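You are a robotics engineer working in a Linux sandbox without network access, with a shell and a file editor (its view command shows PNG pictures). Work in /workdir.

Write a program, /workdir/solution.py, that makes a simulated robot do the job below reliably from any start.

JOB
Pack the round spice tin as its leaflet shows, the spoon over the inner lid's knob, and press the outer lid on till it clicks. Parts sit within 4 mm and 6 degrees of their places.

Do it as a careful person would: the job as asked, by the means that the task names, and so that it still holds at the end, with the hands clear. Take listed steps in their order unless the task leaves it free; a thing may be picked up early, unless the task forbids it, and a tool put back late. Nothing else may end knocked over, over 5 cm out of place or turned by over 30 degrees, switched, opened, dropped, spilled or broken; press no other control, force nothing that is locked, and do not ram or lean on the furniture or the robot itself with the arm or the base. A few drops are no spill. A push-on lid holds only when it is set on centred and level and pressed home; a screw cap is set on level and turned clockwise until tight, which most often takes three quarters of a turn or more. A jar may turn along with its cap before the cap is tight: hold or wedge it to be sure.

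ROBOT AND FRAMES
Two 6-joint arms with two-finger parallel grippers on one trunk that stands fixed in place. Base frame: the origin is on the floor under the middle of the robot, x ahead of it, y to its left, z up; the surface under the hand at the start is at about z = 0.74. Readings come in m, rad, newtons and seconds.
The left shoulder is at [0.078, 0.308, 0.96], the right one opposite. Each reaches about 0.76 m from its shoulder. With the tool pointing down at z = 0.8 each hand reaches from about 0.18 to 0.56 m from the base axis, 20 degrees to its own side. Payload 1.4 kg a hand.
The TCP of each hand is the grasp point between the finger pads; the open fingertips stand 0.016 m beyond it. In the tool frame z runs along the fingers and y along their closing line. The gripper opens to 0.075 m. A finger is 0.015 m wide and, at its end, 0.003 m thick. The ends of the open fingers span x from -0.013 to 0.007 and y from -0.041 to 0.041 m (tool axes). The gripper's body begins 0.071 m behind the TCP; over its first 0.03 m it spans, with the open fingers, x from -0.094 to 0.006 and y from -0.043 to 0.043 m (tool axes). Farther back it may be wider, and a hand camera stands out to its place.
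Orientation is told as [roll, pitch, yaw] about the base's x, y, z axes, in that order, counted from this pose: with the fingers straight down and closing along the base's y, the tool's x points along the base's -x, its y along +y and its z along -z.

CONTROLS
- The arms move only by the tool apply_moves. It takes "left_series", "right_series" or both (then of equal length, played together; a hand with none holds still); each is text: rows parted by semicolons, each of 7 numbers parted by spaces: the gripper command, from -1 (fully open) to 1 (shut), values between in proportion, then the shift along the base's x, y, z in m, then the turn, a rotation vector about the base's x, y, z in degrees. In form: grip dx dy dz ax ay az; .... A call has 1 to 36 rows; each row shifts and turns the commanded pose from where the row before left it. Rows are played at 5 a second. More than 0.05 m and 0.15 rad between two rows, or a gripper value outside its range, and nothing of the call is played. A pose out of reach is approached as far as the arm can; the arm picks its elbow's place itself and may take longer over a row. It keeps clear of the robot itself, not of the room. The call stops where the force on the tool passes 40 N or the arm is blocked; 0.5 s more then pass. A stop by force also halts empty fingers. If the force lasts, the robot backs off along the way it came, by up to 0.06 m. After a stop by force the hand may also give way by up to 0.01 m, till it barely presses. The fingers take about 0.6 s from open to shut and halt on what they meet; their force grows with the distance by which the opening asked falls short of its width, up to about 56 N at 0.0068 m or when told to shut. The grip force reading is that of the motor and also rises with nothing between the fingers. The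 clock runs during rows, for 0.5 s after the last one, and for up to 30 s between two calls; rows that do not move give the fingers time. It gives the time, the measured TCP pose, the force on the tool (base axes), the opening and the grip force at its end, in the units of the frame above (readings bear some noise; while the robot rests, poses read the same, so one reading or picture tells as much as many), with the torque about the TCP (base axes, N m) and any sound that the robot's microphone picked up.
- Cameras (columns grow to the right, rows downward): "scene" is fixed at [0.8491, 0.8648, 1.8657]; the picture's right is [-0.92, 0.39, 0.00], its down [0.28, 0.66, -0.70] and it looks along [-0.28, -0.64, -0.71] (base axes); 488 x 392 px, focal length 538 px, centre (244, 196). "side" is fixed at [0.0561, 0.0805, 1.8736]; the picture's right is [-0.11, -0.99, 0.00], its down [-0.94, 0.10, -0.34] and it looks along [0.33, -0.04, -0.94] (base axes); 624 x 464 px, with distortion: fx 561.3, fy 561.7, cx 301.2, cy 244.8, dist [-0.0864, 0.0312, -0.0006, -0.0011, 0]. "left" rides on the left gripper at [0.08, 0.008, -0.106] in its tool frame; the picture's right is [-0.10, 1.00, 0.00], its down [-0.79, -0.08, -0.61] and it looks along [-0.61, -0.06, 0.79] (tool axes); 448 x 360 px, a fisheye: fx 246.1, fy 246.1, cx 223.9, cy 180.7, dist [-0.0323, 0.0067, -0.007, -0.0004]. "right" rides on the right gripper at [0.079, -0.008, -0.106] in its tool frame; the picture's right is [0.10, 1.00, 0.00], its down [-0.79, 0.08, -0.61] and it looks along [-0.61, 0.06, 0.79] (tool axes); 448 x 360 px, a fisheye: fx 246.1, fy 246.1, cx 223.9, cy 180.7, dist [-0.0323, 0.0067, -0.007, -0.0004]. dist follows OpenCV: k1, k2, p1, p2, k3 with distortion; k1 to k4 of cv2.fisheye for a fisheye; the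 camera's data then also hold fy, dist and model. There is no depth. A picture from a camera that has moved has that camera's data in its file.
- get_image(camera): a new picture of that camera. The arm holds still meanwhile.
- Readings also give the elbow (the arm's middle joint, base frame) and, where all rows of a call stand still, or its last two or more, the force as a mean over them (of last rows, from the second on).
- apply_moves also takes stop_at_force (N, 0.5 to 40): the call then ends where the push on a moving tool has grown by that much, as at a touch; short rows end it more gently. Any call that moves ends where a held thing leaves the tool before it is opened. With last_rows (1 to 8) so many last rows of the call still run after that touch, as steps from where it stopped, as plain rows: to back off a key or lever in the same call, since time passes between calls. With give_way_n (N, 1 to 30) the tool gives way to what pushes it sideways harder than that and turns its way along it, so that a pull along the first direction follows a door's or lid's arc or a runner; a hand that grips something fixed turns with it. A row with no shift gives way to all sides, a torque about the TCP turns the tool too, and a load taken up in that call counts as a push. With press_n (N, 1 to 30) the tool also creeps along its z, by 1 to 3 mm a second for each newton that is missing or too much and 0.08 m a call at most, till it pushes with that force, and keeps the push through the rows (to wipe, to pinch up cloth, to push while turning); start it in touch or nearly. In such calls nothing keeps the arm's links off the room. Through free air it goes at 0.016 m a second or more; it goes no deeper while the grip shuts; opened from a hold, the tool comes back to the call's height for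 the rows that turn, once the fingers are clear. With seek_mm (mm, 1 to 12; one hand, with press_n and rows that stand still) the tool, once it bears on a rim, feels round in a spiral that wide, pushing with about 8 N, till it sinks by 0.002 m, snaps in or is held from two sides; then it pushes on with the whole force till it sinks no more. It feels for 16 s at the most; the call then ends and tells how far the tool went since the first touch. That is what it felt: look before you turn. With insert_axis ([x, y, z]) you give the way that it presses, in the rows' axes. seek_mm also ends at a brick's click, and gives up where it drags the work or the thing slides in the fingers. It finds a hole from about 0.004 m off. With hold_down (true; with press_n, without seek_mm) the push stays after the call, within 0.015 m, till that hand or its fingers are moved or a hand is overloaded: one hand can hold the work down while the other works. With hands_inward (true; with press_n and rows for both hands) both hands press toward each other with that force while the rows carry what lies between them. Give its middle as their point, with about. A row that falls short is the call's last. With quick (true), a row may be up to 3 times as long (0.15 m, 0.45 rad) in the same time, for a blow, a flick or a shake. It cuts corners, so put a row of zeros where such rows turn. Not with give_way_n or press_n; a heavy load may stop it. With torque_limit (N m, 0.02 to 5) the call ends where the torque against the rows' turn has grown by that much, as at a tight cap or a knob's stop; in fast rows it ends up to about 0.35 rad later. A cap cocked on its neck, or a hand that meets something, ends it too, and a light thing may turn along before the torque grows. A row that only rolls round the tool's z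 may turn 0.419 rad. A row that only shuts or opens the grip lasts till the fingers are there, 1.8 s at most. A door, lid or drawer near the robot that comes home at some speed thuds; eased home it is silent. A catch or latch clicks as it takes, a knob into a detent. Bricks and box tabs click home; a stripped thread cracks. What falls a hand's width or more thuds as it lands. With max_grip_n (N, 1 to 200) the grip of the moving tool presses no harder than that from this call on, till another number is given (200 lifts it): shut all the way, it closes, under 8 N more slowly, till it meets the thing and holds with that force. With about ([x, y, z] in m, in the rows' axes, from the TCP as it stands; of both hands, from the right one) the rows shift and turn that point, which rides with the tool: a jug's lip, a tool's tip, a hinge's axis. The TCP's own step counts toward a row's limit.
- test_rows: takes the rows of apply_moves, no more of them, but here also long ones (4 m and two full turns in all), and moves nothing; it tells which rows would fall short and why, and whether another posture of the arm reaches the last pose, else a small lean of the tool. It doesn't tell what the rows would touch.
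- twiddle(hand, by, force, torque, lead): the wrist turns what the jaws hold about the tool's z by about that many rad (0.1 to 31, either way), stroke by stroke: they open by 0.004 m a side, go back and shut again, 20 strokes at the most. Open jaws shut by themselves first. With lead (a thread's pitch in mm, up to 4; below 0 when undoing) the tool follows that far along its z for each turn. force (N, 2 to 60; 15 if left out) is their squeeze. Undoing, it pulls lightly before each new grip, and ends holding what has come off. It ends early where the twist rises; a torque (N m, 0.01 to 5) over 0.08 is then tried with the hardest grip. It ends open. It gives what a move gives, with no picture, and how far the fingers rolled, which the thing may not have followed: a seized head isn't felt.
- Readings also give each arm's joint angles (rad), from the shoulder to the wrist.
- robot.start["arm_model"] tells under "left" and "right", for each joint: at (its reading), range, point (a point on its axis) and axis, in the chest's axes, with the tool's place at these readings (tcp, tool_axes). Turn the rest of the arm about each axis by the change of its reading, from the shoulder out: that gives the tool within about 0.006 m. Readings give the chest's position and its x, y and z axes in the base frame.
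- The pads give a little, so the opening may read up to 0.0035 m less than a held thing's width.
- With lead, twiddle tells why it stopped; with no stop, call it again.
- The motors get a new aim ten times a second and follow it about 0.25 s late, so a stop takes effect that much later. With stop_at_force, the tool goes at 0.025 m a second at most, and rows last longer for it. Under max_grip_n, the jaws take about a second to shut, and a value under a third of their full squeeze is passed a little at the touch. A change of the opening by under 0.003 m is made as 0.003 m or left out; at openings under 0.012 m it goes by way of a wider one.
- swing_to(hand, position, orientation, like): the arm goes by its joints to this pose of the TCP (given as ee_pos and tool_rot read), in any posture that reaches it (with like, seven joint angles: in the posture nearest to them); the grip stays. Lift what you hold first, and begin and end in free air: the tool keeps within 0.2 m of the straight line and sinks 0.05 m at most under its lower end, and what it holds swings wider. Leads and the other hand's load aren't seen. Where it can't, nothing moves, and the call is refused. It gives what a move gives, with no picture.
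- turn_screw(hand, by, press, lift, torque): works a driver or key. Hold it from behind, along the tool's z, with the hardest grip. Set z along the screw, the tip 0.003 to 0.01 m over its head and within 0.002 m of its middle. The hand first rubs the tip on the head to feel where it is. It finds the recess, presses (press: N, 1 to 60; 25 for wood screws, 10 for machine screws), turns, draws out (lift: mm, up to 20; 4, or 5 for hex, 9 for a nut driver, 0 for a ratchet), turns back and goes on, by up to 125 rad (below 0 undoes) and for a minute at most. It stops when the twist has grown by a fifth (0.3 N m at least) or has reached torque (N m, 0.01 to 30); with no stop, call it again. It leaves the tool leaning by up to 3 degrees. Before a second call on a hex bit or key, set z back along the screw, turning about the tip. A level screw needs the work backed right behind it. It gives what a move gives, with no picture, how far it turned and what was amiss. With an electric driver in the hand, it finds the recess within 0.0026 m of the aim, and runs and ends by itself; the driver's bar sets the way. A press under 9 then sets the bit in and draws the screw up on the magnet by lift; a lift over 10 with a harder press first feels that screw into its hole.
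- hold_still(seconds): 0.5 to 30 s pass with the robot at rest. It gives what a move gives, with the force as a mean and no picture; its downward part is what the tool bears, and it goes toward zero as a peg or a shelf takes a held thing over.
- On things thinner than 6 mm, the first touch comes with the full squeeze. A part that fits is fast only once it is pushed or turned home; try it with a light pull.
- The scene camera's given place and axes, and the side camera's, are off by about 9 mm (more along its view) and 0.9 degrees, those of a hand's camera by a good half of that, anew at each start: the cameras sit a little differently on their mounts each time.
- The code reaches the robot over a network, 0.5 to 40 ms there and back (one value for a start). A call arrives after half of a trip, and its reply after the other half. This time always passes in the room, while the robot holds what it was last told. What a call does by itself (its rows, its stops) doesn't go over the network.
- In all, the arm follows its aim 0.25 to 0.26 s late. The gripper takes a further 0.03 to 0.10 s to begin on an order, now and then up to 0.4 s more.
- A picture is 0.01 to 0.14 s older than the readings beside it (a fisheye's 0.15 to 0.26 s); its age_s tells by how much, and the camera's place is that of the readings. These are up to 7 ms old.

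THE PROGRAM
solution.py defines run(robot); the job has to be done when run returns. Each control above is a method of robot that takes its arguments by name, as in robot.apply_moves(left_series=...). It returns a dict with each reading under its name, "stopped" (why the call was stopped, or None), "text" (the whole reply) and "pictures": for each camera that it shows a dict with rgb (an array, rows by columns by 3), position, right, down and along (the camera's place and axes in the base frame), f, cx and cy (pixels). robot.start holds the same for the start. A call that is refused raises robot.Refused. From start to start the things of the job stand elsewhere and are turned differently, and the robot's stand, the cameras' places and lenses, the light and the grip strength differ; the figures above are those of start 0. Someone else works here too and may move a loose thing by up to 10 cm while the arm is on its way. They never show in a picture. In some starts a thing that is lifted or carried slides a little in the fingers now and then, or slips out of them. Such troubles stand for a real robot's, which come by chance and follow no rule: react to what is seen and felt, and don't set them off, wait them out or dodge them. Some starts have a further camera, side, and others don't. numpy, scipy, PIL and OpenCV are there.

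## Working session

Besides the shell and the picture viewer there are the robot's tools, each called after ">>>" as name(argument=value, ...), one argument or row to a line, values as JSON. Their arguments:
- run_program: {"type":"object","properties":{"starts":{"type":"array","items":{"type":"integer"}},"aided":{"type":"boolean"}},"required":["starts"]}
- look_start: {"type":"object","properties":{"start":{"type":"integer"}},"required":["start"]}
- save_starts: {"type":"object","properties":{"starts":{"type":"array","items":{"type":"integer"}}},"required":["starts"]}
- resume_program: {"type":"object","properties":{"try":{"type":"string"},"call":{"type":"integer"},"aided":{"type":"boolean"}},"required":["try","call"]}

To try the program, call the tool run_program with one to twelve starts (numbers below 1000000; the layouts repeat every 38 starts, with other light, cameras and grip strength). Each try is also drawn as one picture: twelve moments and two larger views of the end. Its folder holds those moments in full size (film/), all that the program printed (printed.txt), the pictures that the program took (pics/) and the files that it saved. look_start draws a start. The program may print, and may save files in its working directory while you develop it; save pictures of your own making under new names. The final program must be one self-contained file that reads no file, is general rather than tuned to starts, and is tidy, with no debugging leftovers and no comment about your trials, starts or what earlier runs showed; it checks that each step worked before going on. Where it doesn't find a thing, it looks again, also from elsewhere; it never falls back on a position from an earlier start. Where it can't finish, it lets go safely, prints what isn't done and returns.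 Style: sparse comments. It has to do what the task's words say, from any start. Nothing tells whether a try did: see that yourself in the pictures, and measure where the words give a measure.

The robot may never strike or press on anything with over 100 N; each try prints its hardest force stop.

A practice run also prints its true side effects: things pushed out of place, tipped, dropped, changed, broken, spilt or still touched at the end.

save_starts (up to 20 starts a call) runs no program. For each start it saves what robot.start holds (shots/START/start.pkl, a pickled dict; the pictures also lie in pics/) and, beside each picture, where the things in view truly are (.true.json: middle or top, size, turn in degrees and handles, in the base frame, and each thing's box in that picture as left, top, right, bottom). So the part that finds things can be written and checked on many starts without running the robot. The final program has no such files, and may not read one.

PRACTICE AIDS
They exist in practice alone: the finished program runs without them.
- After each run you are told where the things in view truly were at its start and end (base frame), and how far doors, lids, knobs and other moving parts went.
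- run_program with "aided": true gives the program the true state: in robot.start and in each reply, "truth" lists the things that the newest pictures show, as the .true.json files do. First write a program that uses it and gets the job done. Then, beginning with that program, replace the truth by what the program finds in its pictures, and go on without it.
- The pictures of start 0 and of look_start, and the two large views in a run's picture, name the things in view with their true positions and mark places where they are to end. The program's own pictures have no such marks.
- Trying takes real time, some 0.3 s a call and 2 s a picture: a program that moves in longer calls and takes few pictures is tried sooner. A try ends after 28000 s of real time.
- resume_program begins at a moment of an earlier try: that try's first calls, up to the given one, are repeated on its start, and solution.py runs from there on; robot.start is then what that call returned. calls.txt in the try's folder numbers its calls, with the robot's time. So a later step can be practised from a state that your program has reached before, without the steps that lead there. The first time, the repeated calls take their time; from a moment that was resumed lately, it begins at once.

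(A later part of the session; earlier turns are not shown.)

```bash
cd /workdir && ls -la . src exp tools runs && wc -l src/* exp/* tools/*.py
```

```text
.:
total 76
drwxr-xr-x 10 agent agent  4096 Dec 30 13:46 .
drwxr-xr-x 22 root  root   4096 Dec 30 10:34 ..
drwxr-xr-x  2 agent agent  4096 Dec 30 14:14 exp
drwxr-xr-x  2 agent agent  4096 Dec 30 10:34 pics
drwxr-xr-x 14 agent agent  4096 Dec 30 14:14 runs
drwxr-xr-x 40 agent agent  4096 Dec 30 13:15 shots
-rw-r--r--  1 agent agent 36522 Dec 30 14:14 solution.py
drwxr-xr-x  2 agent agent  4096 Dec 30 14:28 src
drwxr-xr-x  3 agent agent  4096 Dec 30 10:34 start0
drwxr-xr-x  2 agent agent  4096 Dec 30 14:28 tools
drwxr-xr-x  2 agent agent  4096 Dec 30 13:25 view

exp:
total 36
drwxr-xr-x  2 agent agent 4096 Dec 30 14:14 .
drwxr-xr-x 10 agent agent 4096 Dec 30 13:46 ..
-rw-r--r--  1 agent agent 4082 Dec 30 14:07 aid.py
-rw-r--r--  1 agent agent 1520 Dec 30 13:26 base.py
-rw-r--r--  1 agent agent 1771 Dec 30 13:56 e1.py
-rw-r--r--  1 agent agent 1309 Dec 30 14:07 e2.py
-rw-r--r--  1 agent agent 3264 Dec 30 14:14 e3.py
-rw-r--r--  1 agent agent 1326 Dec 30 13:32 kin.py
-rw-r--r--  1 agent agent  622 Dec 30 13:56 rec.py

runs:
total 56
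drwxr-xr-x 14 agent agent 4096 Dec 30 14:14 .
drwxr-xr-x 10 agent agent 4096 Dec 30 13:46 ..
drwxr-xr-x  3 agent agent 4096 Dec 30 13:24 003_start2
drwxr-xr-x  4 agent agent 4096 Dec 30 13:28 004_start2
drwxr-xr-x  4 agent agent 4096 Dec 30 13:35 005_start2
drwxr-xr-x  4 agent agent 4096 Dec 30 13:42 006_start0
drwxr-xr-x  4 agent agent 4096 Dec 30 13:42 006_start12
drwxr-xr-x  4 agent agent 4096 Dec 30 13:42 006_start21
drwxr-xr-x  4 agent agent 4096 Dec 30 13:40 006_start7
drwxr-xr-x  4 agent agent 4096 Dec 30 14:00 007_start0
drwxr-xr-x  4 agent agent 4096 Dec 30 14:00 007_start12
drwxr-xr-x  4 agent agent 4096 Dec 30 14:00 007_start7
drwxr-xr-x  4 agent agent 4096 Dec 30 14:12 008_start2
drwxr-xr-x  4 agent agent 4096 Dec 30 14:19 009_start0

src:
total 68
drwxr-xr-x  2 agent agent  4096 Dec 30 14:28 .
drwxr-xr-x 10 agent agent  4096 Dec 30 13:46 ..
-rw-r--r--  1 agent agent   406 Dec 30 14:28 00_head.py
-rw-r--r--  1 agent agent  3578 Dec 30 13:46 10_geometry.py
-rw-r--r--  1 agent agent 13528 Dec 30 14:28 20_picture.py
-rw-r--r--  1 agent agent  7133 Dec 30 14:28 30_belief.py
-rw-r--r--  1 agent agent  6508 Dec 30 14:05 40_arm.py
-rw-r--r--  1 agent agent  2991 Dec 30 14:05 50_scene.py
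-rw-r--r--  1 agent agent  7116 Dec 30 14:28 50_view.py
-rw-r--r--  1 agent agent  7790 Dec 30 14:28 55_scene.py

tools:
total 88
drwxr-xr-x  2 agent agent 4096 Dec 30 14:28 .
drwxr-xr-x 10 agent agent 4096 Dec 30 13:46 ..
-rw-r--r--  1 agent agent 1645 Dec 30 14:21 anchored.py
-rw-r--r--  1 agent agent  269 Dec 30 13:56 build.py
-rw-r--r--  1 agent agent  617 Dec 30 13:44 cam.py
-rw-r--r--  1 agent agent  536 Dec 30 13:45 finger.npy
-rw-r--r--  1 agent agent 3924 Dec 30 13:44 fingers.py
-rw-r--r--  1 agent agent 2846 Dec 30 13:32 kin.py
-rw-r--r--  1 agent agent 1337 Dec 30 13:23 leaf.py
-rw-r--r--  1 agent agent 2217 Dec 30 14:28 lib.py
-rw-r--r--  1 agent agent  750 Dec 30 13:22 sheet.py
-rw-r--r--  1 agent agent  490 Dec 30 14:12 show.py
-rw-r--r--  1 agent agent 1049 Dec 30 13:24 stack.py
-rw-r--r--  1 agent agent  457 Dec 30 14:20 stops.py
-rw-r--r--  1 agent agent 2257 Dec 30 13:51 t_ba.py
-rw-r--r--  1 agent agent 2386 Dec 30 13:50 t_err.py
-rw-r--r--  1 agent agent 2356 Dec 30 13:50 t_err2.py
-rw-r--r--  1 agent agent 1455 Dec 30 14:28 t_find.py
-rw-r--r--  1 agent agent  629 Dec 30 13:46 t_mount.py
-rw-r--r--  1 agent agent 1098 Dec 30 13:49 t_prof.py
-rw-r--r--  1 agent agent  833 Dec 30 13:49 t_show.py
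-rw-r--r--  1 agent agent 2934 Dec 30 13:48 t_true.py
   15 src/00_head.py
  131 src/10_geometry.py
  261 src/20_picture.py
  158 src/30_belief.py
  137 src/40_arm.py
   68 src/50_scene.py
  146 src/50_view.py
  147 src/55_scene.py
   52 exp/aid.py
   27 exp/base.py
   25 exp/e1.py
   17 exp/e2.py
   41 exp/e3.py
   19 exp/kin.py
   15 exp/rec.py
   24 tools/anchored.py
    5 tools/build.py
   11 tools/cam.py
   67 tools/fingers.py
   46 tools/kin.py
   26 tools/leaf.py
   39 tools/lib.py
   15 tools/sheet.py
   10 tools/show.py
   19 tools/stack.py
    6 tools/stops.py
   29 tools/t_ba.py
   31 tools/t_err.py
   30 tools/t_err2.py
   20 tools/t_find.py
   14 tools/t_mount.py
   17 tools/t_prof.py
   15 tools/t_show.py
   43 tools/t_true.py
 1726 total
```

```bash
cd /workdir && cat src/00_head.py src/10_geometry.py src/20_picture.py
```

```text
"""Pack the round spice tin: seven cups, the inner lid, the spoon and the outer lid."""
import itertools

import cv2
import numpy as np
from scipy.optimize import linear_sum_assignment
from scipy.spatial.transform import Rotation

TABLE = 0.74
UP = np.array([0.0, 0.0, 1.0])
DOWN_POSE = np.diag([-1.0, 1.0, -1.0])
SIDE = {"right": 1.0, "left": -1.0}
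OPEN = 0.075
FINGERTIP = np.array([0.002, 0.0, 0.016])


# ---------------------------------------------------------------- geometry

def rx(a):
    c, s = np.cos(a), np.sin(a)
    return np.array([[1, 0, 0], [0, c, -s], [0, s, c]])


def ry(a):
    c, s = np.cos(a), np.sin(a)
    return np.array([[c, 0, s], [0, 1, 0], [-s, 0, c]])


def rz(a):
    c, s = np.cos(a), np.sin(a)
    return np.array([[c, -s, 0], [s, c, 0], [0, 0, 1]])


def turn(vector):
    return cv2.Rodrigues(np.asarray(vector, float))[0]


def turn_vector(R):
    return Rotation.from_matrix(R).as_rotvec()


def norm(v):
    return float(np.linalg.norm(v))


def unit(v):
    return v / (np.linalg.norm(v, axis=-1, keepdims=True) + 1e-12)


def wrap(a):
    return (a + np.pi) % (2 * np.pi) - np.pi


def along(angle):
    return np.array([np.cos(angle), np.sin(angle)])


def bearing(v):
    return float(np.arctan2(v[1], v[0]))


def at(xy, z):
    return np.array([xy[0], xy[1], z])


def circle(radius, z, n):
    a = (np.arange(n) + 0.5) * 2 * np.pi / n
    return np.stack([radius * np.cos(a), radius * np.sin(a), np.full(n, z)], 1)


def tool_axes(heading, pitch=0.0):
    """Fingers down, then leant by pitch so that they point toward the heading."""
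    return rz(heading) @ ry(-pitch) @ DOWN_POSE


class Pose:
    def __init__(self, p, R=np.eye(3)):
        self.p, self.R = np.array(p, float), np.array(R, float)

    def __matmul__(self, other):
        return Pose(self.out(other.p), self.R @ other.R)

    def inv(self):
        return Pose(-self.R.T @ self.p, self.R.T)

    def out(self, points):
        return points @ self.R.T + self.p

    def into(self, points):
        return (points - self.p) @ self.R

    def moved(self, shift, rotation=(0, 0, 0)):
        return Pose(self.p + shift, turn(rotation) @ self.R)


# ---------------------------------------------------------------- arm model

JOINT_LOW = np.array([-2.583, -1.5359, 0.0349, -1.5359, 0.0349, -2.0595])
JOINT_HIGH = np.array([3.019, 2.0595, 3.0543, 1.5359, 3.1067, 2.0595])
UPPER_ARM, FOREARM, WRIST = 0.264, np.array([-0.06, 0.0, 0.245]), 0.074
HAND = np.array([0.044, 0.0, 0.1662])


def shoulder(hand):
    return np.array([0.06, -0.3 * SIDE[hand], 0.96])


def chain(hand, q):
    """The tool's pose, and a point on each joint's axis with that axis."""
    s = SIDE[hand]
    p, R = shoulder(hand), rz(s * q[0])
    points, axes = [p], [s * UP]
    for angle, link in zip(q[1:4], ([0.02, 0, 0], [0, 0, UPPER_ARM], FOREARM)):
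        p = p + R @ link
        R = R @ ry(angle)
        points.append(p)
        axes.append(R[:, 1])
    p = p + WRIST * R[:, 2]
    R = R @ rx(s * (q[4] - np.pi / 2))
    points += [p, p]
    axes += [s * R[:, 0], s * R[:, 2]]
    R = R @ rz(s * q[5])
    return Pose(p + R @ HAND, R), np.array(points), np.array(axes)


def forward(hand, q):
    return chain(hand, q)[0]


def inverse(hand, pose):
    s = SIDE[hand]
    w = pose.p - pose.R @ HAND - shoulder(hand)
    swing = bearing(w)
    M = rz(-swing) @ pose.R
    slope, lean = np.arctan2(M[0, 2], M[2, 2]) % (2 * np.pi), -np.arcsin(M[1, 2])
    roll = bearing((rx(-lean) @ ry(-slope) @ M)[:, 0])
    u, v = norm(w[:2]) - 0.02 - WRIST * np.sin(slope), w[2] - WRIST * np.cos(slope)
    length = norm(FOREARM)
    c = (u * u + v * v - UPPER_ARM ** 2 - length ** 2) / (2 * UPPER_ARM * length)
    if abs(c) > 1:
        return None
    bend = np.arccos(c)
    q2 = np.arctan2(u, v) - np.arctan2(length * np.sin(bend), UPPER_ARM + length * c)
    q3 = bend + np.arctan2(-FOREARM[0], FOREARM[2])
    return np.array([s * swing, q2, q3, slope - q2 - q3, np.pi / 2 + s * lean, s * roll])


# ---------------------------------------------------------------- pictures

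# One finger in the tool frame, y counted from its inner face: outer edge, end, inner edge.
FINGER_OUTLINE = np.array([
    [4.9, 15.7, -24], [5.4, 11.7, -16], [5.8, 8.0, -8], [6.3, 6.2, 0], [7.3, 2.6, 16], [7.3, 0, 16],
    [-3.5, 0, 16], [-11.2, 0, 8], [-17.7, 0, 0], [-23.0, 0, -8]]) / 1000
FINGER_TIP_HULL = np.vstack([FINGER_OUTLINE, [[5, 0, -24], [-34, 0, -24]] / np.array(1000)])
FINGER_ROOT_HULL = np.array([
    [5, 16, -24], [5, 0, -24], [-34, 0, -24], [5, 27, -52], [5, 0, -66], [5, 27, -64],
    [-90, 0, -60], [-90, 20, -66]]) / 1000
FINGER_BLUR = np.array([-0.0005, 0.0, -0.002])
BODY_HULL = np.array([[x, y, z] for x in (-94, 8) for y in (-50, 0, 50) for z in (-67, -100)]) / 1000


def camera_mount(hand):
    s = SIDE[hand]
    look = unit(np.array([-0.6094, 0.06 * s, 0.7906]))
    right = np.array([0.0979 * s, 0.9952, 0.0])
    right = unit(right - look * (look @ right))
    return Pose([0.0795, -0.0079 * s, -0.107], np.stack([right, np.cross(look, right), look], 1))


# Brightness, warmth and greenness from log colours, so that shade changes only the first.
FEATURES = np.array([[1 / 3, 1, -1], [1 / 3, 0, 2], [1 / 3, -1, -1]], np.float32)
BRIGHTER, DARKER, WARMER = (1, 0, 0), (-1, 0, 0), (0, 1, 0)
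BLUER = (1, -0.5, -1 / 6)


def sample(image, uv, border=cv2.BORDER_REPLICATE):
    uv = uv.astype(np.float32)
    flat = uv if uv.ndim == 3 else uv.reshape(1, -1, 2)
    out = cv2.remap(image, flat, None, cv2.INTER_LINEAR, borderMode=border)
    return out.reshape(uv.shape[:-1] + image.shape[2:])


class Picture:
    def __init__(self, data):
        self.rgb = np.asarray(data["rgb"], np.float32)
        self.smooth = cv2.GaussianBlur(self.rgb, (0, 0), 0.7)
        self.level = cv2.GaussianBlur(self.rgb, (0, 0), 3.0) + 14
        self.pose = Pose(data["position"], np.stack([data["right"], data["down"], data["along"]], 1))
        self.f = np.array([data["f"], data.get("fy", data["f"])])
        self.centre = np.array([data["cx"], data["cy"]])
        self.model, self.dist = data.get("model"), data.get("dist")
        self.fields, self.free = {}, np.zeros(self.rgb.shape[:2], np.uint8)
        self.free[2:-2, 2:-2] = 1
        if self.model == "fisheye":
            v, u = np.indices(self.free.shape)
            self.free[np.hypot(u - self.centre[0], v - self.centre[1]) > 0.97 * self.f[0]] = 0

    def pixels(self, C):
        """Picture coordinates of points given in the camera's frame."""
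        if self.model == "fisheye":
            r = np.hypot(C[..., 0], C[..., 1]) + 1e-12
            t = np.minimum(np.arctan2(r, C[..., 2]), 1.4)
            s, k = t * t, self.dist
            plane = C[..., :2] * (t * (1 + s * (k[0] + s * (k[1] + s * (k[2] + s * k[3])))) / r)[..., None]
        else:
            plane = C[..., :2] / np.maximum(C[..., 2:], 1e-3)
            if self.dist is not None:
                k1, k2, p1, p2, k3 = self.dist
                x, y = plane[..., 0], plane[..., 1]
                s = np.minimum(x * x + y * y, 1.0)
                k = 1 + s * (k1 + s * (k2 + s * k3))
                plane = np.stack([x * k + 2 * p1 * x * y + p2 * (s + 2 * x * x),
                                  y * k + 2 * p2 * x * y + p1 * (s + 2 * y * y)], -1)
        return plane * self.f + self.centre

    def project(self, points):
        return self.pixels(self.pose.into(points))

    def shows(self, uv):
        return sample(self.free, np.clip(uv, -9, 9999), cv2.BORDER_CONSTANT) > 0

    def edge_field(self, contrast, blur):
        """For each pixel and each of 16 directions: is there an edge of that contrast near?"""
        if (contrast, blur) not in self.fields:
            slope = np.stack([cv2.Sobel(self.smooth, cv2.CV_32F, *d) / 8 / self.level @ FEATURES
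                              for d in ((1, 0), (0, 1))], -1)
            ways = circle(1.0, 0.0, 16) @ rz(np.pi / 16)
            if contrast is not None:
                slope = np.array([contrast], np.float32) @ slope
            across, power = slope @ ways[:, :2].T.astype(np.float32), (slope ** 2).sum((2, 3))[..., None]
            share = ((across if contrast is None else np.maximum(across, 0)) ** 2).sum(2) / (power + 1e-9)
            field = (share ** 4 - (0.2 if contrast is None else 0.1)) * power / (power + 0.05 ** 2)
            self.fields[contrast, blur] = cv2.GaussianBlur(field * self.free[..., None], (0, 0), blur)
        return self.fields[contrast, blur]

    def cover(self, C):
        """Blank out what the convex body with the corners C (camera frame) hides."""
        if C[:, 2].min() < 0.005:
            return
        C = np.concatenate([C * k + C[:, None] * (1 - k) for k in (0.25, 0.5)]).reshape(-1, 3) if len(C) < 20 else C
        hull = cv2.convexHull(np.round(self.pixels(C)).astype(np.int32))
        cv2.fillConvexPoly(self.free, hull, 0)
        cv2.polylines(self.free, [hull], True, 0, 5)

    def cover_gripper(self, mount, width):
        self.cover(mount.into(BODY_HULL))
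        for side, hull in itertools.product((-1, 1), (FINGER_TIP_HULL, FINGER_ROOT_HULL)):
            self.cover(mount.into((hull + [0, width / 2, 0]) * [1, side, 1]))


class Outline:
    """Points of an edge in a body's frame, with its direction there and the way out of the body.

    contrast weighs the change of the colour features outward across the edge (None takes any
    change), facing bounds how squarely a point may face the eye, and blur shifts the edge, in pixels.
    """

    def __init__(self, points, tangents, outward, contrast=None, facing=(-1, 1), blur=0.0):
        self.points, self.tangents, self.outward = points, tangents, outward
        self.contrast, self.facing, self.blur = contrast, facing, blur

    def only(self, keep):
        return Outline(self.points[keep], self.tangents[keep], self.outward[keep],
                       self.contrast, self.facing, self.blur)

    def faces(self, eye):
        facing = (unit(eye - self.points) * self.outward).sum(1)
        return (facing >= self.facing[0]) & (facing <= self.facing[1])


def round_outline(radius, z, n, x=0.0, **kind):
    """A circle's outline; a radius below zero makes it that of a hole."""
    outward = circle(1.0, 0.0, n)
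    return Outline(circle(radius, z, n) + [x, 0, 0], np.cross(UP, outward), outward, **kind)


def straight_outline(segments, spacing, **kind):
    """The outline of segments (from, to, outward)."""
    pieces = []
    for a, b, outward in np.array(segments, float):
        n = max(2, int(norm(b - a) / spacing))
        pieces += [(a + (b - a) * (k + 0.5) / n, unit(b - a), outward) for k in range(n)]
    return Outline(*np.array(pieces).transpose(1, 0, 2), **kind)


def edge_normals(picture, outline, C, R):
    """Pixels and outward normals of an outline whose points are at C and axes are R in the camera frame."""
    uv = picture.pixels(C)
    turned = np.swapaxes(R, -1, -2)
    normal = unit(picture.pixels(C + 1e-4 * outline.tangents @ turned) - uv)[..., ::-1] * [1, -1]
    side = (np.cross(outline.tangents, outline.outward) @ turned * C).sum(-1)
    return uv, normal * -np.sign(side)[..., None]


def edge_profiles(picture, outline, pose, reach):
    """Edge strength along the outline's normals in the picture; pose is the body's in the camera frame."""
    C = pose.out(outline.points)
    uv, normal = edge_normals(picture, outline, C, pose.R)
    tangent = normal[:, ::-1] * [1, -1]
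    steps = np.arange(-np.ceil(2 * reach) / 2, reach + 0.1, 0.5)
    line = uv[:, None] + (steps[:, None] + outline.blur) * normal[:, None]
    change = sum(sample(picture.smooth, line + (k * tangent + 0.6 * normal)[:, None])
                 - sample(picture.smooth, line + (k * tangent - 0.6 * normal)[:, None]) for k in (-1, 1))
    change = (change / 2.4 / sample(picture.level, line)) @ FEATURES
    if outline.contrast is None:
        power = np.linalg.norm(change, axis=-1)
    else:
        power = np.maximum(change @ np.array(outline.contrast, np.float32), 0)
    seen = picture.shows(uv) & (C[:, 2] > 0.01)
    return uv, normal, steps, power * picture.shows(line) * seen[:, None], seen


def edge_votes(picture, outlines, p, R, blur):
    """For many poses (p, R, camera frame) at once: the mean support of the outlines, 0 to 1."""
    total, seen, count = 0.0, 0, 0
    for outline in outlines:
        C = outline.points @ np.swapaxes(R, -1, -2) + p[:, None]
        uv, normal = edge_normals(picture, outline, C, R)
        field = picture.edge_field(outline.contrast, blur)
        u, v = (np.clip(np.round(uv[..., k]), 0, field.shape[1 - k] - 1).astype(int) for k in (0, 1))
        way = np.round(np.arctan2(normal[..., 1], normal[..., 0]) / (2 * np.pi) * 16).astype(int) % 16
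        shown = (picture.free[v, u] > 0) & (C[..., 2] > 0.01)
        total, seen, count = total + (field[v, u, way] * shown).sum(1), seen + shown.sum(1), count + u.shape[1]
    return total / np.maximum(seen, 0.7 * count)


def twist_between(a, b):
    return np.r_[b.p - a.p, cv2.Rodrigues(b.R @ a.R.T)[0][:, 0]]


class Fit:
    """Fit of outlines to the edges in one picture, under a Gaussian prior of the unknowns x.

    poses(x) gives the pose in the camera's frame for each outline. Each outline may also be
    off by a fraction of a pixel as a whole, in size and place.
    """

    def __init__(self, picture, outlines, poses, mean, covariance, start=None, widest=12.0):
        n, root = len(mean), np.linalg.cholesky(covariance)
        z = np.zeros(n + 3 * len(outlines))
        if start is not None:
            z[:n] = np.linalg.solve(root, start - mean)
        x = mean + root @ z[:n]
        here = poses(x)
        slopes = np.array([[twist_between(a, b) for a, b in zip(here, poses(x + step))] for step in root.T * 0.1]) * 10
        doubt = [np.sqrt(np.mean((self.measure(picture, outline, pose, 1)[0] @ slopes[:, i].T) ** 2) * n)
                 for i, (outline, pose) in enumerate(zip(outlines, here))]
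        reaches = np.clip(2 * np.array(doubt) + 1.5, 2, widest)
        for _ in range(int(np.log(reaches.max() / 2) / 0.35) + 3):
            rows = []
            for i, (outline, pose) in enumerate(zip(outlines, poses(mean + root @ z[:n]))):
                J, normal, offset, weight, seen = self.measure(picture, outline, pose, reaches[i])
                own = np.zeros((len(J), len(z) - n))
                own[:, 3 * i:3 * i + 3] = np.c_[np.full(len(J), 0.25), 0.15 * normal]
                rows.append((np.c_[J @ slopes[:, i].T, own], offset - own @ z[n:], weight, seen))
            J, offset, weight = (np.concatenate([row[k] for row in rows]) for k in range(3))
            scale, step = np.repeat(reaches, [len(row[0]) for row in rows]), np.zeros(len(z))
            for share in (1, 0.5, 0.3, 0.3):
                w = weight / (1 + ((offset - J @ step) / (share * scale)) ** 2) ** 2
                H = J.T @ (w[:, None] * J) + np.eye(len(z))
                step = np.linalg.solve(H, J.T @ (w * offset) - z)
            z, reaches = z + step, np.maximum(0.7 * reaches, 2)
        self.x, self.strain = mean + root @ z[:n], float(z @ z)
        self.covariance = root @ np.linalg.inv(H)[:n, :n] @ root.T
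        self.seen = np.array([row[3].sum() for row in rows])
        self.found = np.array([((np.abs(o - j @ step) < 0.9) & (w > 0.25)).sum() for j, o, w, _ in rows])
        self.match = self.found / np.maximum(self.seen, 1)

    @staticmethod
    def measure(picture, outline, pose, reach):
        uv, normal, steps, power, seen = edge_profiles(picture, outline, pose, reach + 1)
        peak = np.zeros_like(power)
        peak[:, 1:-1] = power[:, 1:-1] * (power[:, 1:-1] > power[:, :-2]) * (power[:, 1:-1] >= power[:, 2:])
        k = np.clip((np.sqrt(peak) * np.exp(-(steps / reach) ** 2)).argmax(1), 1, len(steps) - 2)
        i = np.arange(len(k))
        before, top, after = power[i, k - 1], power[i, k], power[i, k + 1]
        offset = steps[k] + 0.25 * np.clip((after - before) / (2 * top - before - after + 1e-9), -1, 1)
        weight = peak[i, k] ** 2 / (peak[i, k] ** 2 + 0.05 ** 2) * (before * after > 0)
        C = pose.out(outline.points)
        slope = np.stack([((picture.pixels(C + step) - uv) * normal).sum(1) for step in np.eye(3) * 1e-5], 1) * 1e5
        return np.c_[slope, np.cross(C - pose.p, slope)], normal, offset, weight, seen


def finger_outline(side, width):
    corners = (FINGER_OUTLINE + [0, width / 2, 0]) * [1, side, 1]
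    segments = [(a, b, [0, side * np.sign(b[2] - a[2]), a[2] == b[2]])
                for a, b in zip(corners, corners[1:]) if norm((b - a)[1:]) > 0]
    return straight_outline(segments, 0.002, contrast=BRIGHTER)


def calibrate_mount(hand, picture, width):
    """The camera's true pose in the tool frame, from the outline of the open fingers."""
    nominal = camera_mount(hand)
    fingers = [finger_outline(side, width) for side in (-1, 1)]

    def poses(x):
        return [nominal.moved(x[:3], x[3:]).inv()] * 2

    def votes(shift):
        pose = nominal.moved(shift).inv()
        return sum(np.minimum(edge_profiles(picture, f, pose, 2)[3].max(1), 0.2).sum() for f in fingers)

    grid = np.arange(-0.014, 0.0141, 0.002)
    shifts = [nominal.R @ [u, v, w] for u in grid for v in grid for w in (-0.007, 0, 0.007)]
    fit = Fit(picture, fingers, poses, np.zeros(6), np.diag([0.005] * 3 + [0.003] * 3) ** 2,
              np.r_[max(shifts, key=votes), 0, 0, 0], 5)
    return nominal.moved(fit.x[:3] + FINGER_BLUR, fit.x[3:]), float(fit.match.mean())
```

```bash
cd /workdir && cat src/30_belief.py src/40_arm.py
```

```text
# ---------------------------------------------------------------- what is known

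class Belief:
    """One Gaussian over the arms' errors and the things' places, in named slots."""

    def __init__(self):
        self.mean, self.covariance, self.slots = np.zeros(0), np.zeros((0, 0)), {}

    def __getitem__(self, key):
        return self.mean[self.slots[key]]

    def spread(self, key):
        return np.sqrt(np.diag(self.covariance)[self.slots[key]])

    def reset(self, key, spread):
        if key not in self.slots:
            more = len(spread)
            self.slots[key] = len(self.mean) + np.arange(more)
            self.mean, self.covariance = np.pad(self.mean, (0, more)), np.pad(self.covariance, (0, more))
        self.fade(key, spread, 0.0)

    def fade(self, key, spread, keep=1.0):
        i = self.slots[key]
        keep = np.broadcast_to(keep, i.shape)
        self.mean[i] *= keep
        self.covariance[i] *= keep[:, None]
        self.covariance[:, i] *= keep
        self.covariance[i, i] += np.square(spread)

    def index(self, keys):
        return np.concatenate([self.slots[key] for key in keys])

    def values(self, i, x):
        mean = self.mean.copy()
        mean[i] = x
        return {key: mean[slot] for key, slot in self.slots.items()}

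    def condition(self, i, mean, covariance):
        before = self.covariance[np.ix_(i, i)]
        gain = np.linalg.solve(before, self.covariance[i]).T
        self.mean += gain @ (mean - self.mean[i])
        self.covariance += gain @ (covariance - before) @ gain.T
        self.covariance = (self.covariance + self.covariance.T) / 2


def slack(across=0.0, height=0.0, tilt=0.0, yaw=0.0):
    return np.maximum([across, across, height, tilt, tilt, yaw], 1e-5)


class Grip:
    """Where the fingertips take a thing (x, z in its frame), and the hand's headings relative to it."""

    def __init__(self, x, z, width, opening, turns=None):
        self.point, self.width, self.opening, self.turns = np.array([x, 0, z]), width, opening, turns

    def hold(self, turned, pitch):
        """The tool's pose in the thing's frame."""
        R = tool_axes(turned, pitch)
        return Pose(self.point - R @ FINGERTIP, R)


class Shape:
    """outlines: edges to fit; solids: upright cylinders (x, radius, bottom, top) that fill it."""

    def __init__(self, outlines, solids, grips=()):
        self.outlines, self.solids, self.grips = outlines, solids, grips
        self.radius = max([x + radius for x, radius, _, _ in solids], default=0.0)
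        self.height = max([top for _, _, _, top in solids], default=0.0)


class Thing:
    """A part: it stands on the table, or rides on its carrier (the tin or a hand)."""

    def __init__(self, belief, name, shape):
        self.belief, self.name, self.shape = belief, name, shape
        self.carrier = self.rest = None
        self.doubted, self.colours = False, []

    @property
    def known(self):
        return self.rest is not None

    @property
    def outlines(self):
        return self.shape.outlines

    @property
    def keys(self):
        return [self.name] + (self.carrier.keys if self.carrier else [])

    def pose_at(self, values):
        v = values[self.name]
        pose = self.rest @ Pose(v[:3], turn(v[3:]))
        return self.carrier.pose_at(values) @ pose if self.carrier else pose

    @property
    def pose(self):
        return self.pose_at(self.belief)

    @property
    def xy(self):
        return self.pose.p[:2]

    def put(self, pose, spread, carrier=None):
        self.carrier, self.rest = carrier, carrier.pose.inv() @ pose if carrier else pose
        self.belief.reset(self.name, spread)

    def loosen(self, spread):
        self.belief.fade(self.name, spread)

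    def hides(self, points, eye):
        """Which of the points (base frame) this thing hides from the eye."""
        pose = self.pose
        P, E = pose.into(points), pose.into(eye)
        ray, hidden = E - P, np.zeros(len(P), bool)
        rise = np.maximum(ray[:, 2], 1e-6)
        for x, radius, bottom, top in self.shape.solids:
            start = P[:, :2] - [x, 0]
            first, last = np.clip((bottom - P[:, 2]) / rise, 0, 1), np.clip((top - P[:, 2]) / rise, 0, 1)
            nearest = np.clip(-(start * ray[:, :2]).sum(1) / ((ray[:, :2] ** 2).sum(1) + 1e-12), first, last)
            through = np.linalg.norm(start + nearest[:, None] * ray[:, :2], axis=1) < radius + 0.0015
            if self.shape is TIN:
                leaves = np.linalg.norm(start + last[:, None] * ray[:, :2], axis=1) > radius - 0.003
                through = np.where(np.linalg.norm(start, axis=1) < radius, leaves, through)
            hidden |= through & (P[:, 2] < top - 0.003)
        return hidden


NEAR, FAR = (0.0, 1), (-1, 0.15)
TIN = Shape([round_outline(0.0902, 0.056, 140, contrast=WARMER)], [(0, 0.090, 0, 0.056)])
CUP = Shape([round_outline(0.0266, 0.042, 48, contrast=BLUER, blur=-0.5)], [(0, 0.028, 0, 0.042)],
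            [Grip(0, 0.035, 0.055, OPEN)])
WHITE_CUP = Shape([round_outline(0.0278, 0.042, 48, contrast=WARMER)], CUP.solids, CUP.grips)
INNER_KNOB = [round_outline(0.0075, 0.003, 20, contrast=BRIGHTER, facing=NEAR),
              round_outline(0.0075, 0.0205, 20, contrast=BRIGHTER, facing=FAR)]
INNER_LID = Shape([round_outline(0.0858, 0.003, 120, contrast=WARMER)] + INNER_KNOB,
                  [(0, 0.086, 0, 0.003), (0, 0.0075, 0, 0.022)], [Grip(0, 0.008, 0.015, 0.042)])
OUTER_LID = Shape([round_outline(0.0895, 0.0255, 100, contrast=WARMER, facing=(-0.6, 1)),
                   round_outline(0.0855, 0.030, 100, contrast=WARMER, facing=(-1, -0.7)),
                   round_outline(0.0935, 0.0115, 100, contrast=WARMER, facing=(-0.1, 1)),
                   round_outline(0.015, 0.048, 32, contrast=BRIGHTER, facing=FAR)],
                  [(0, 0.094, 0, 0.012), (0, 0.090, 0, 0.030), (0, 0.015, 0, 0.050)], [Grip(0, 0.036, 0.030, 0.058)])
BOWL = 0.055
ENDWISE = np.radians([0, 25, -25, 50, -50, 180, 155, -155, 130, -130])
SPOON = Shape([round_outline(0.0125, 0.008, 32, facing=FAR), round_outline(0.0125, 0.0, 32, facing=NEAR),
               round_outline(-0.009, 0.008, 24, facing=FAR), round_outline(-0.009, 0.0, 24, facing=NEAR),
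               round_outline(0.0145, 0.014, 32, BOWL, facing=(-1, 0.4)),
               straight_outline([[(0.015, y, 0.006), (0.039, y, 0.006), (0, np.sign(y), 0)]
                                 for y in (-0.0047, 0.0047)], 0.002)],
              [(0, 0.0125, 0, 0.008), (0.027, 0.014, 0, 0.002), (BOWL, 0.015, 0, 0.014)],
              [Grip(0.026, 0.003, 0.009, 0.030, (0, np.pi)), Grip(BOWL, 0.007, 0.028, 0.050, ENDWISE),
               Grip(0, 0.003, 0.025, 0.047, ENDWISE)])
# The leaflet's frame has its origin in the middle of the lower edge and x pointing into the stand.
LEAFLET_HALF, LEAFLET_DEPTH, LEAFLET_HEIGHT = 0.21, 0.193, 0.265
LEAFLET = Shape([straight_outline([[(0, -LEAFLET_HALF, 0.003), (0, LEAFLET_HALF, 0.003), (-1, 0, 0)]] + [
    [(0, y, 0.003), (LEAFLET_DEPTH / 2, y, LEAFLET_HEIGHT / 2), (0, np.sign(y), 0)]
    for y in (-LEAFLET_HALF, LEAFLET_HALF)], 0.012, contrast=WARMER)], [])

# ---------------------------------------------------------------- arms

class Trouble(Exception):
    """A step did not work; the text says which."""


MID_POSTURE = np.array([0.4, 0.6, 1.3, 1.0, 1.57, 0.0])
PLAY = np.array([4.0, 1.5, 1.5, 1.5, 3.0, 3.0]) / 1000
DRIFT = np.array([2.0, 2.0, 2.0, 3.0, 3.0, 3.0]) / 1000
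# Joint offsets, their change with posture, gear play, passing drift, then the flange's and the stand's errors.
ARM_SPREAD = np.concatenate([[0.012, 0.02, 0.025, 0.04, 0.04, 0.04], [0.01] * 6, [0.002] * 6, DRIFT,
                             [0.002] * 3 + [0.008] * 3, [0.002, 0.002, 0.003, 0.005, 0.005, 0.001]])


def heading_of(hand, pose):
    """The tool's heading, within half a turn of the way from the shoulder to it."""
    outward = bearing(pose.p - shoulder(hand))
    return outward + wrap(bearing(pose.R[:, 1]) - np.pi / 2 - outward)


def line(hand, a, b, step):
    """Poses from a to b that turn about the vertical, so that a load stays upright."""
    first, last = heading_of(hand, a), heading_of(hand, b)
    lean = rz(-first) @ a.R
    change = turn_vector(rz(-last) @ b.R @ lean.T)
    n = int(max(norm(b.p - a.p) / step, np.hypot(last - first, norm(change)) / 0.13)) + 1
    return [Pose(a.p + (b.p - a.p) * k, rz(first + (last - first) * k) @ turn(change * k) @ lean)
            for k in np.arange(1, n + 1) / n]


class Arm:
    """Moves one hand in the true frame, through the estimate of how it differs from its readings."""

    def __init__(self, robot, belief, hand):
        self.robot, self.belief, self.hand, self.keys = robot, belief, hand, [hand]
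        belief.reset(hand, ARM_SPREAD)
        self.q, self.lag, self.grip, self.load = None, np.zeros(6), -1.0, None
        self.read(robot.start)
        self.mount = camera_mount(hand)
        self.aim, self.target, self.trim = self.reading, self.pose, np.zeros(3)

    def read(self, reply):
        rotation = Rotation.from_euler("xyz", reply[self.hand + "_tool_rot"]).as_matrix()
        self.reading = Pose(reply[self.hand + "_ee_pos"], rotation @ DOWN_POSE)
        self.width, self.force = reply[self.hand + "_grip_width"], np.array(reply[self.hand + "_wrist_force"])
        q = inverse(self.hand, self.reading)
        if q is None or q[2] < 0.5:
            q = np.delete(reply[self.hand + "_joint angles"], 2)
        if self.q is not None:
            self.lag = np.clip(self.lag - (q - self.q) / PLAY, -1, 1)
            keep, spread = np.ones(36), np.zeros(36)
            keep[18:24] = np.exp(-np.abs(q - self.q) / 0.08 - 0.05)
            spread[18:24] = DRIFT * np.sqrt(1 - keep[18:24] ** 2)
            self.belief.fade(self.hand, spread, keep)
        self.q = q

    def true_pose(self, q, lag, errors):
        offset, gain, play, drift, flange, stand = errors.reshape(6, 6)
        pose = forward(self.hand, q + offset + gain * (q - MID_POSTURE) + lag * (PLAY + play) + drift)
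        pose, pivot = pose @ Pose(flange[:3], turn(flange[3:])), shoulder(self.hand)
        return Pose(pivot + stand[:3], turn(stand[3:])) @ pose.moved(-pivot)

    def pose_at(self, values):
        return self.true_pose(self.q, self.lag, values[self.hand])

    @property
    def pose(self):
        return self.pose_at(self.belief)

    def motor_pose(self, pose):
        """What the readings say when the tool truly is at this pose."""
        goal = Pose(pose.p - self.pose.p + self.reading.p, pose.R)
        for _ in range(4):
            q = inverse(self.hand, goal)
            if q is None:
                q = inverse(self.hand, goal.moved(0.03 * unit(shoulder(self.hand) - goal.p)))
            if q is None:
                raise Trouble(f"the {self.hand} hand cannot reach that far")
            miss = twist_between(self.true_pose(q, 0.0, self.belief[self.hand]), pose)
            goal = forward(self.hand, q).moved(miss[:3], miss[3:])
        return goal

    def reaches(self, pose, margin=0.06):
        q = inverse(self.hand, pose)
        if q is None:
            return False
        q = q - self.belief[self.hand][:6]
        return q[2] > 0.45 + 2 * margin and (q > JOINT_LOW + margin).all() and (q < JOINT_HIGH - margin).all()

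    def play(self, aims, rest=2, **options):
        """Send motor poses as rows; returns the last reply. It ends early where a call is cut short."""
        rows = []
        for aim in list(aims) + [None] * rest:
            step = np.zeros(6) if aim is None else twist_between(self.aim, aim)
            n = int(max(norm(step[:3]) / 0.048, norm(step[3:]) / 0.145)) + 1
            rows += ["%.4f %.6f %.6f %.6f %.4f %.4f %.4f" % (self.grip, *step[:3] / n, *np.degrees(step[3:]) / n)] * n
            self.aim = aim or self.aim
        for i in range(0, len(rows), 36):
            reply = self.robot.apply_moves(**{self.hand + "_series": "; ".join(rows[i:i + 36])}, **options)
            self.read(reply)
            self.cut_short = bool(reply["stopped"]) or "out of reach" in reply["text"]
            if self.cut_short:
                self.aim, self.target, self.trim = self.reading, self.pose, np.zeros(3)
                break
        return reply

    def move(self, *poses, step=0.04, rest=2, **options):
        path = []
        for pose in poses:
            path += line(self.hand, self.target, pose, step)
            self.target = pose
        return self.play([self.motor_pose(pose).moved(self.trim) for pose in path], rest, **options)

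    def travel(self, *poses, step=0.04):
        self.trim = np.zeros(3)
        reply = self.move(*poses, step=step)
        if self.cut_short and norm(self.pose.p - poses[-1].p) > 0.02:
            raise Trouble(f"the {self.hand} arm was stopped on its way ({reply['stopped'] or 'out of reach'})")

    def settle(self, pose, across=0.001, height=0.003, tries=6):
        """Shift the aim against the joints' friction till the tool rests at the pose."""
        for attempt in range(tries + 1):
            miss = pose.p - self.pose.p
            off = np.array([norm(miss[:2]) > across] * 2 + [abs(miss[2]) > height])
            if not off.any() or attempt == tries:
                return not off.any()
            self.trim = np.clip(self.trim + (self.target.p - self.pose.p) * np.where(off, 0.9, 0.3), -0.015, 0.015)
            self.move(pose, step=0.01)

    def open(self, width=OPEN):
        self.grip = float(np.clip(1 - 2 * width / OPEN, -1, 1))
        self.play([], rest=3)

    def shut(self, force):
        self.grip = 1.0
        self.play([], rest=7, max_grip_n=force)
```

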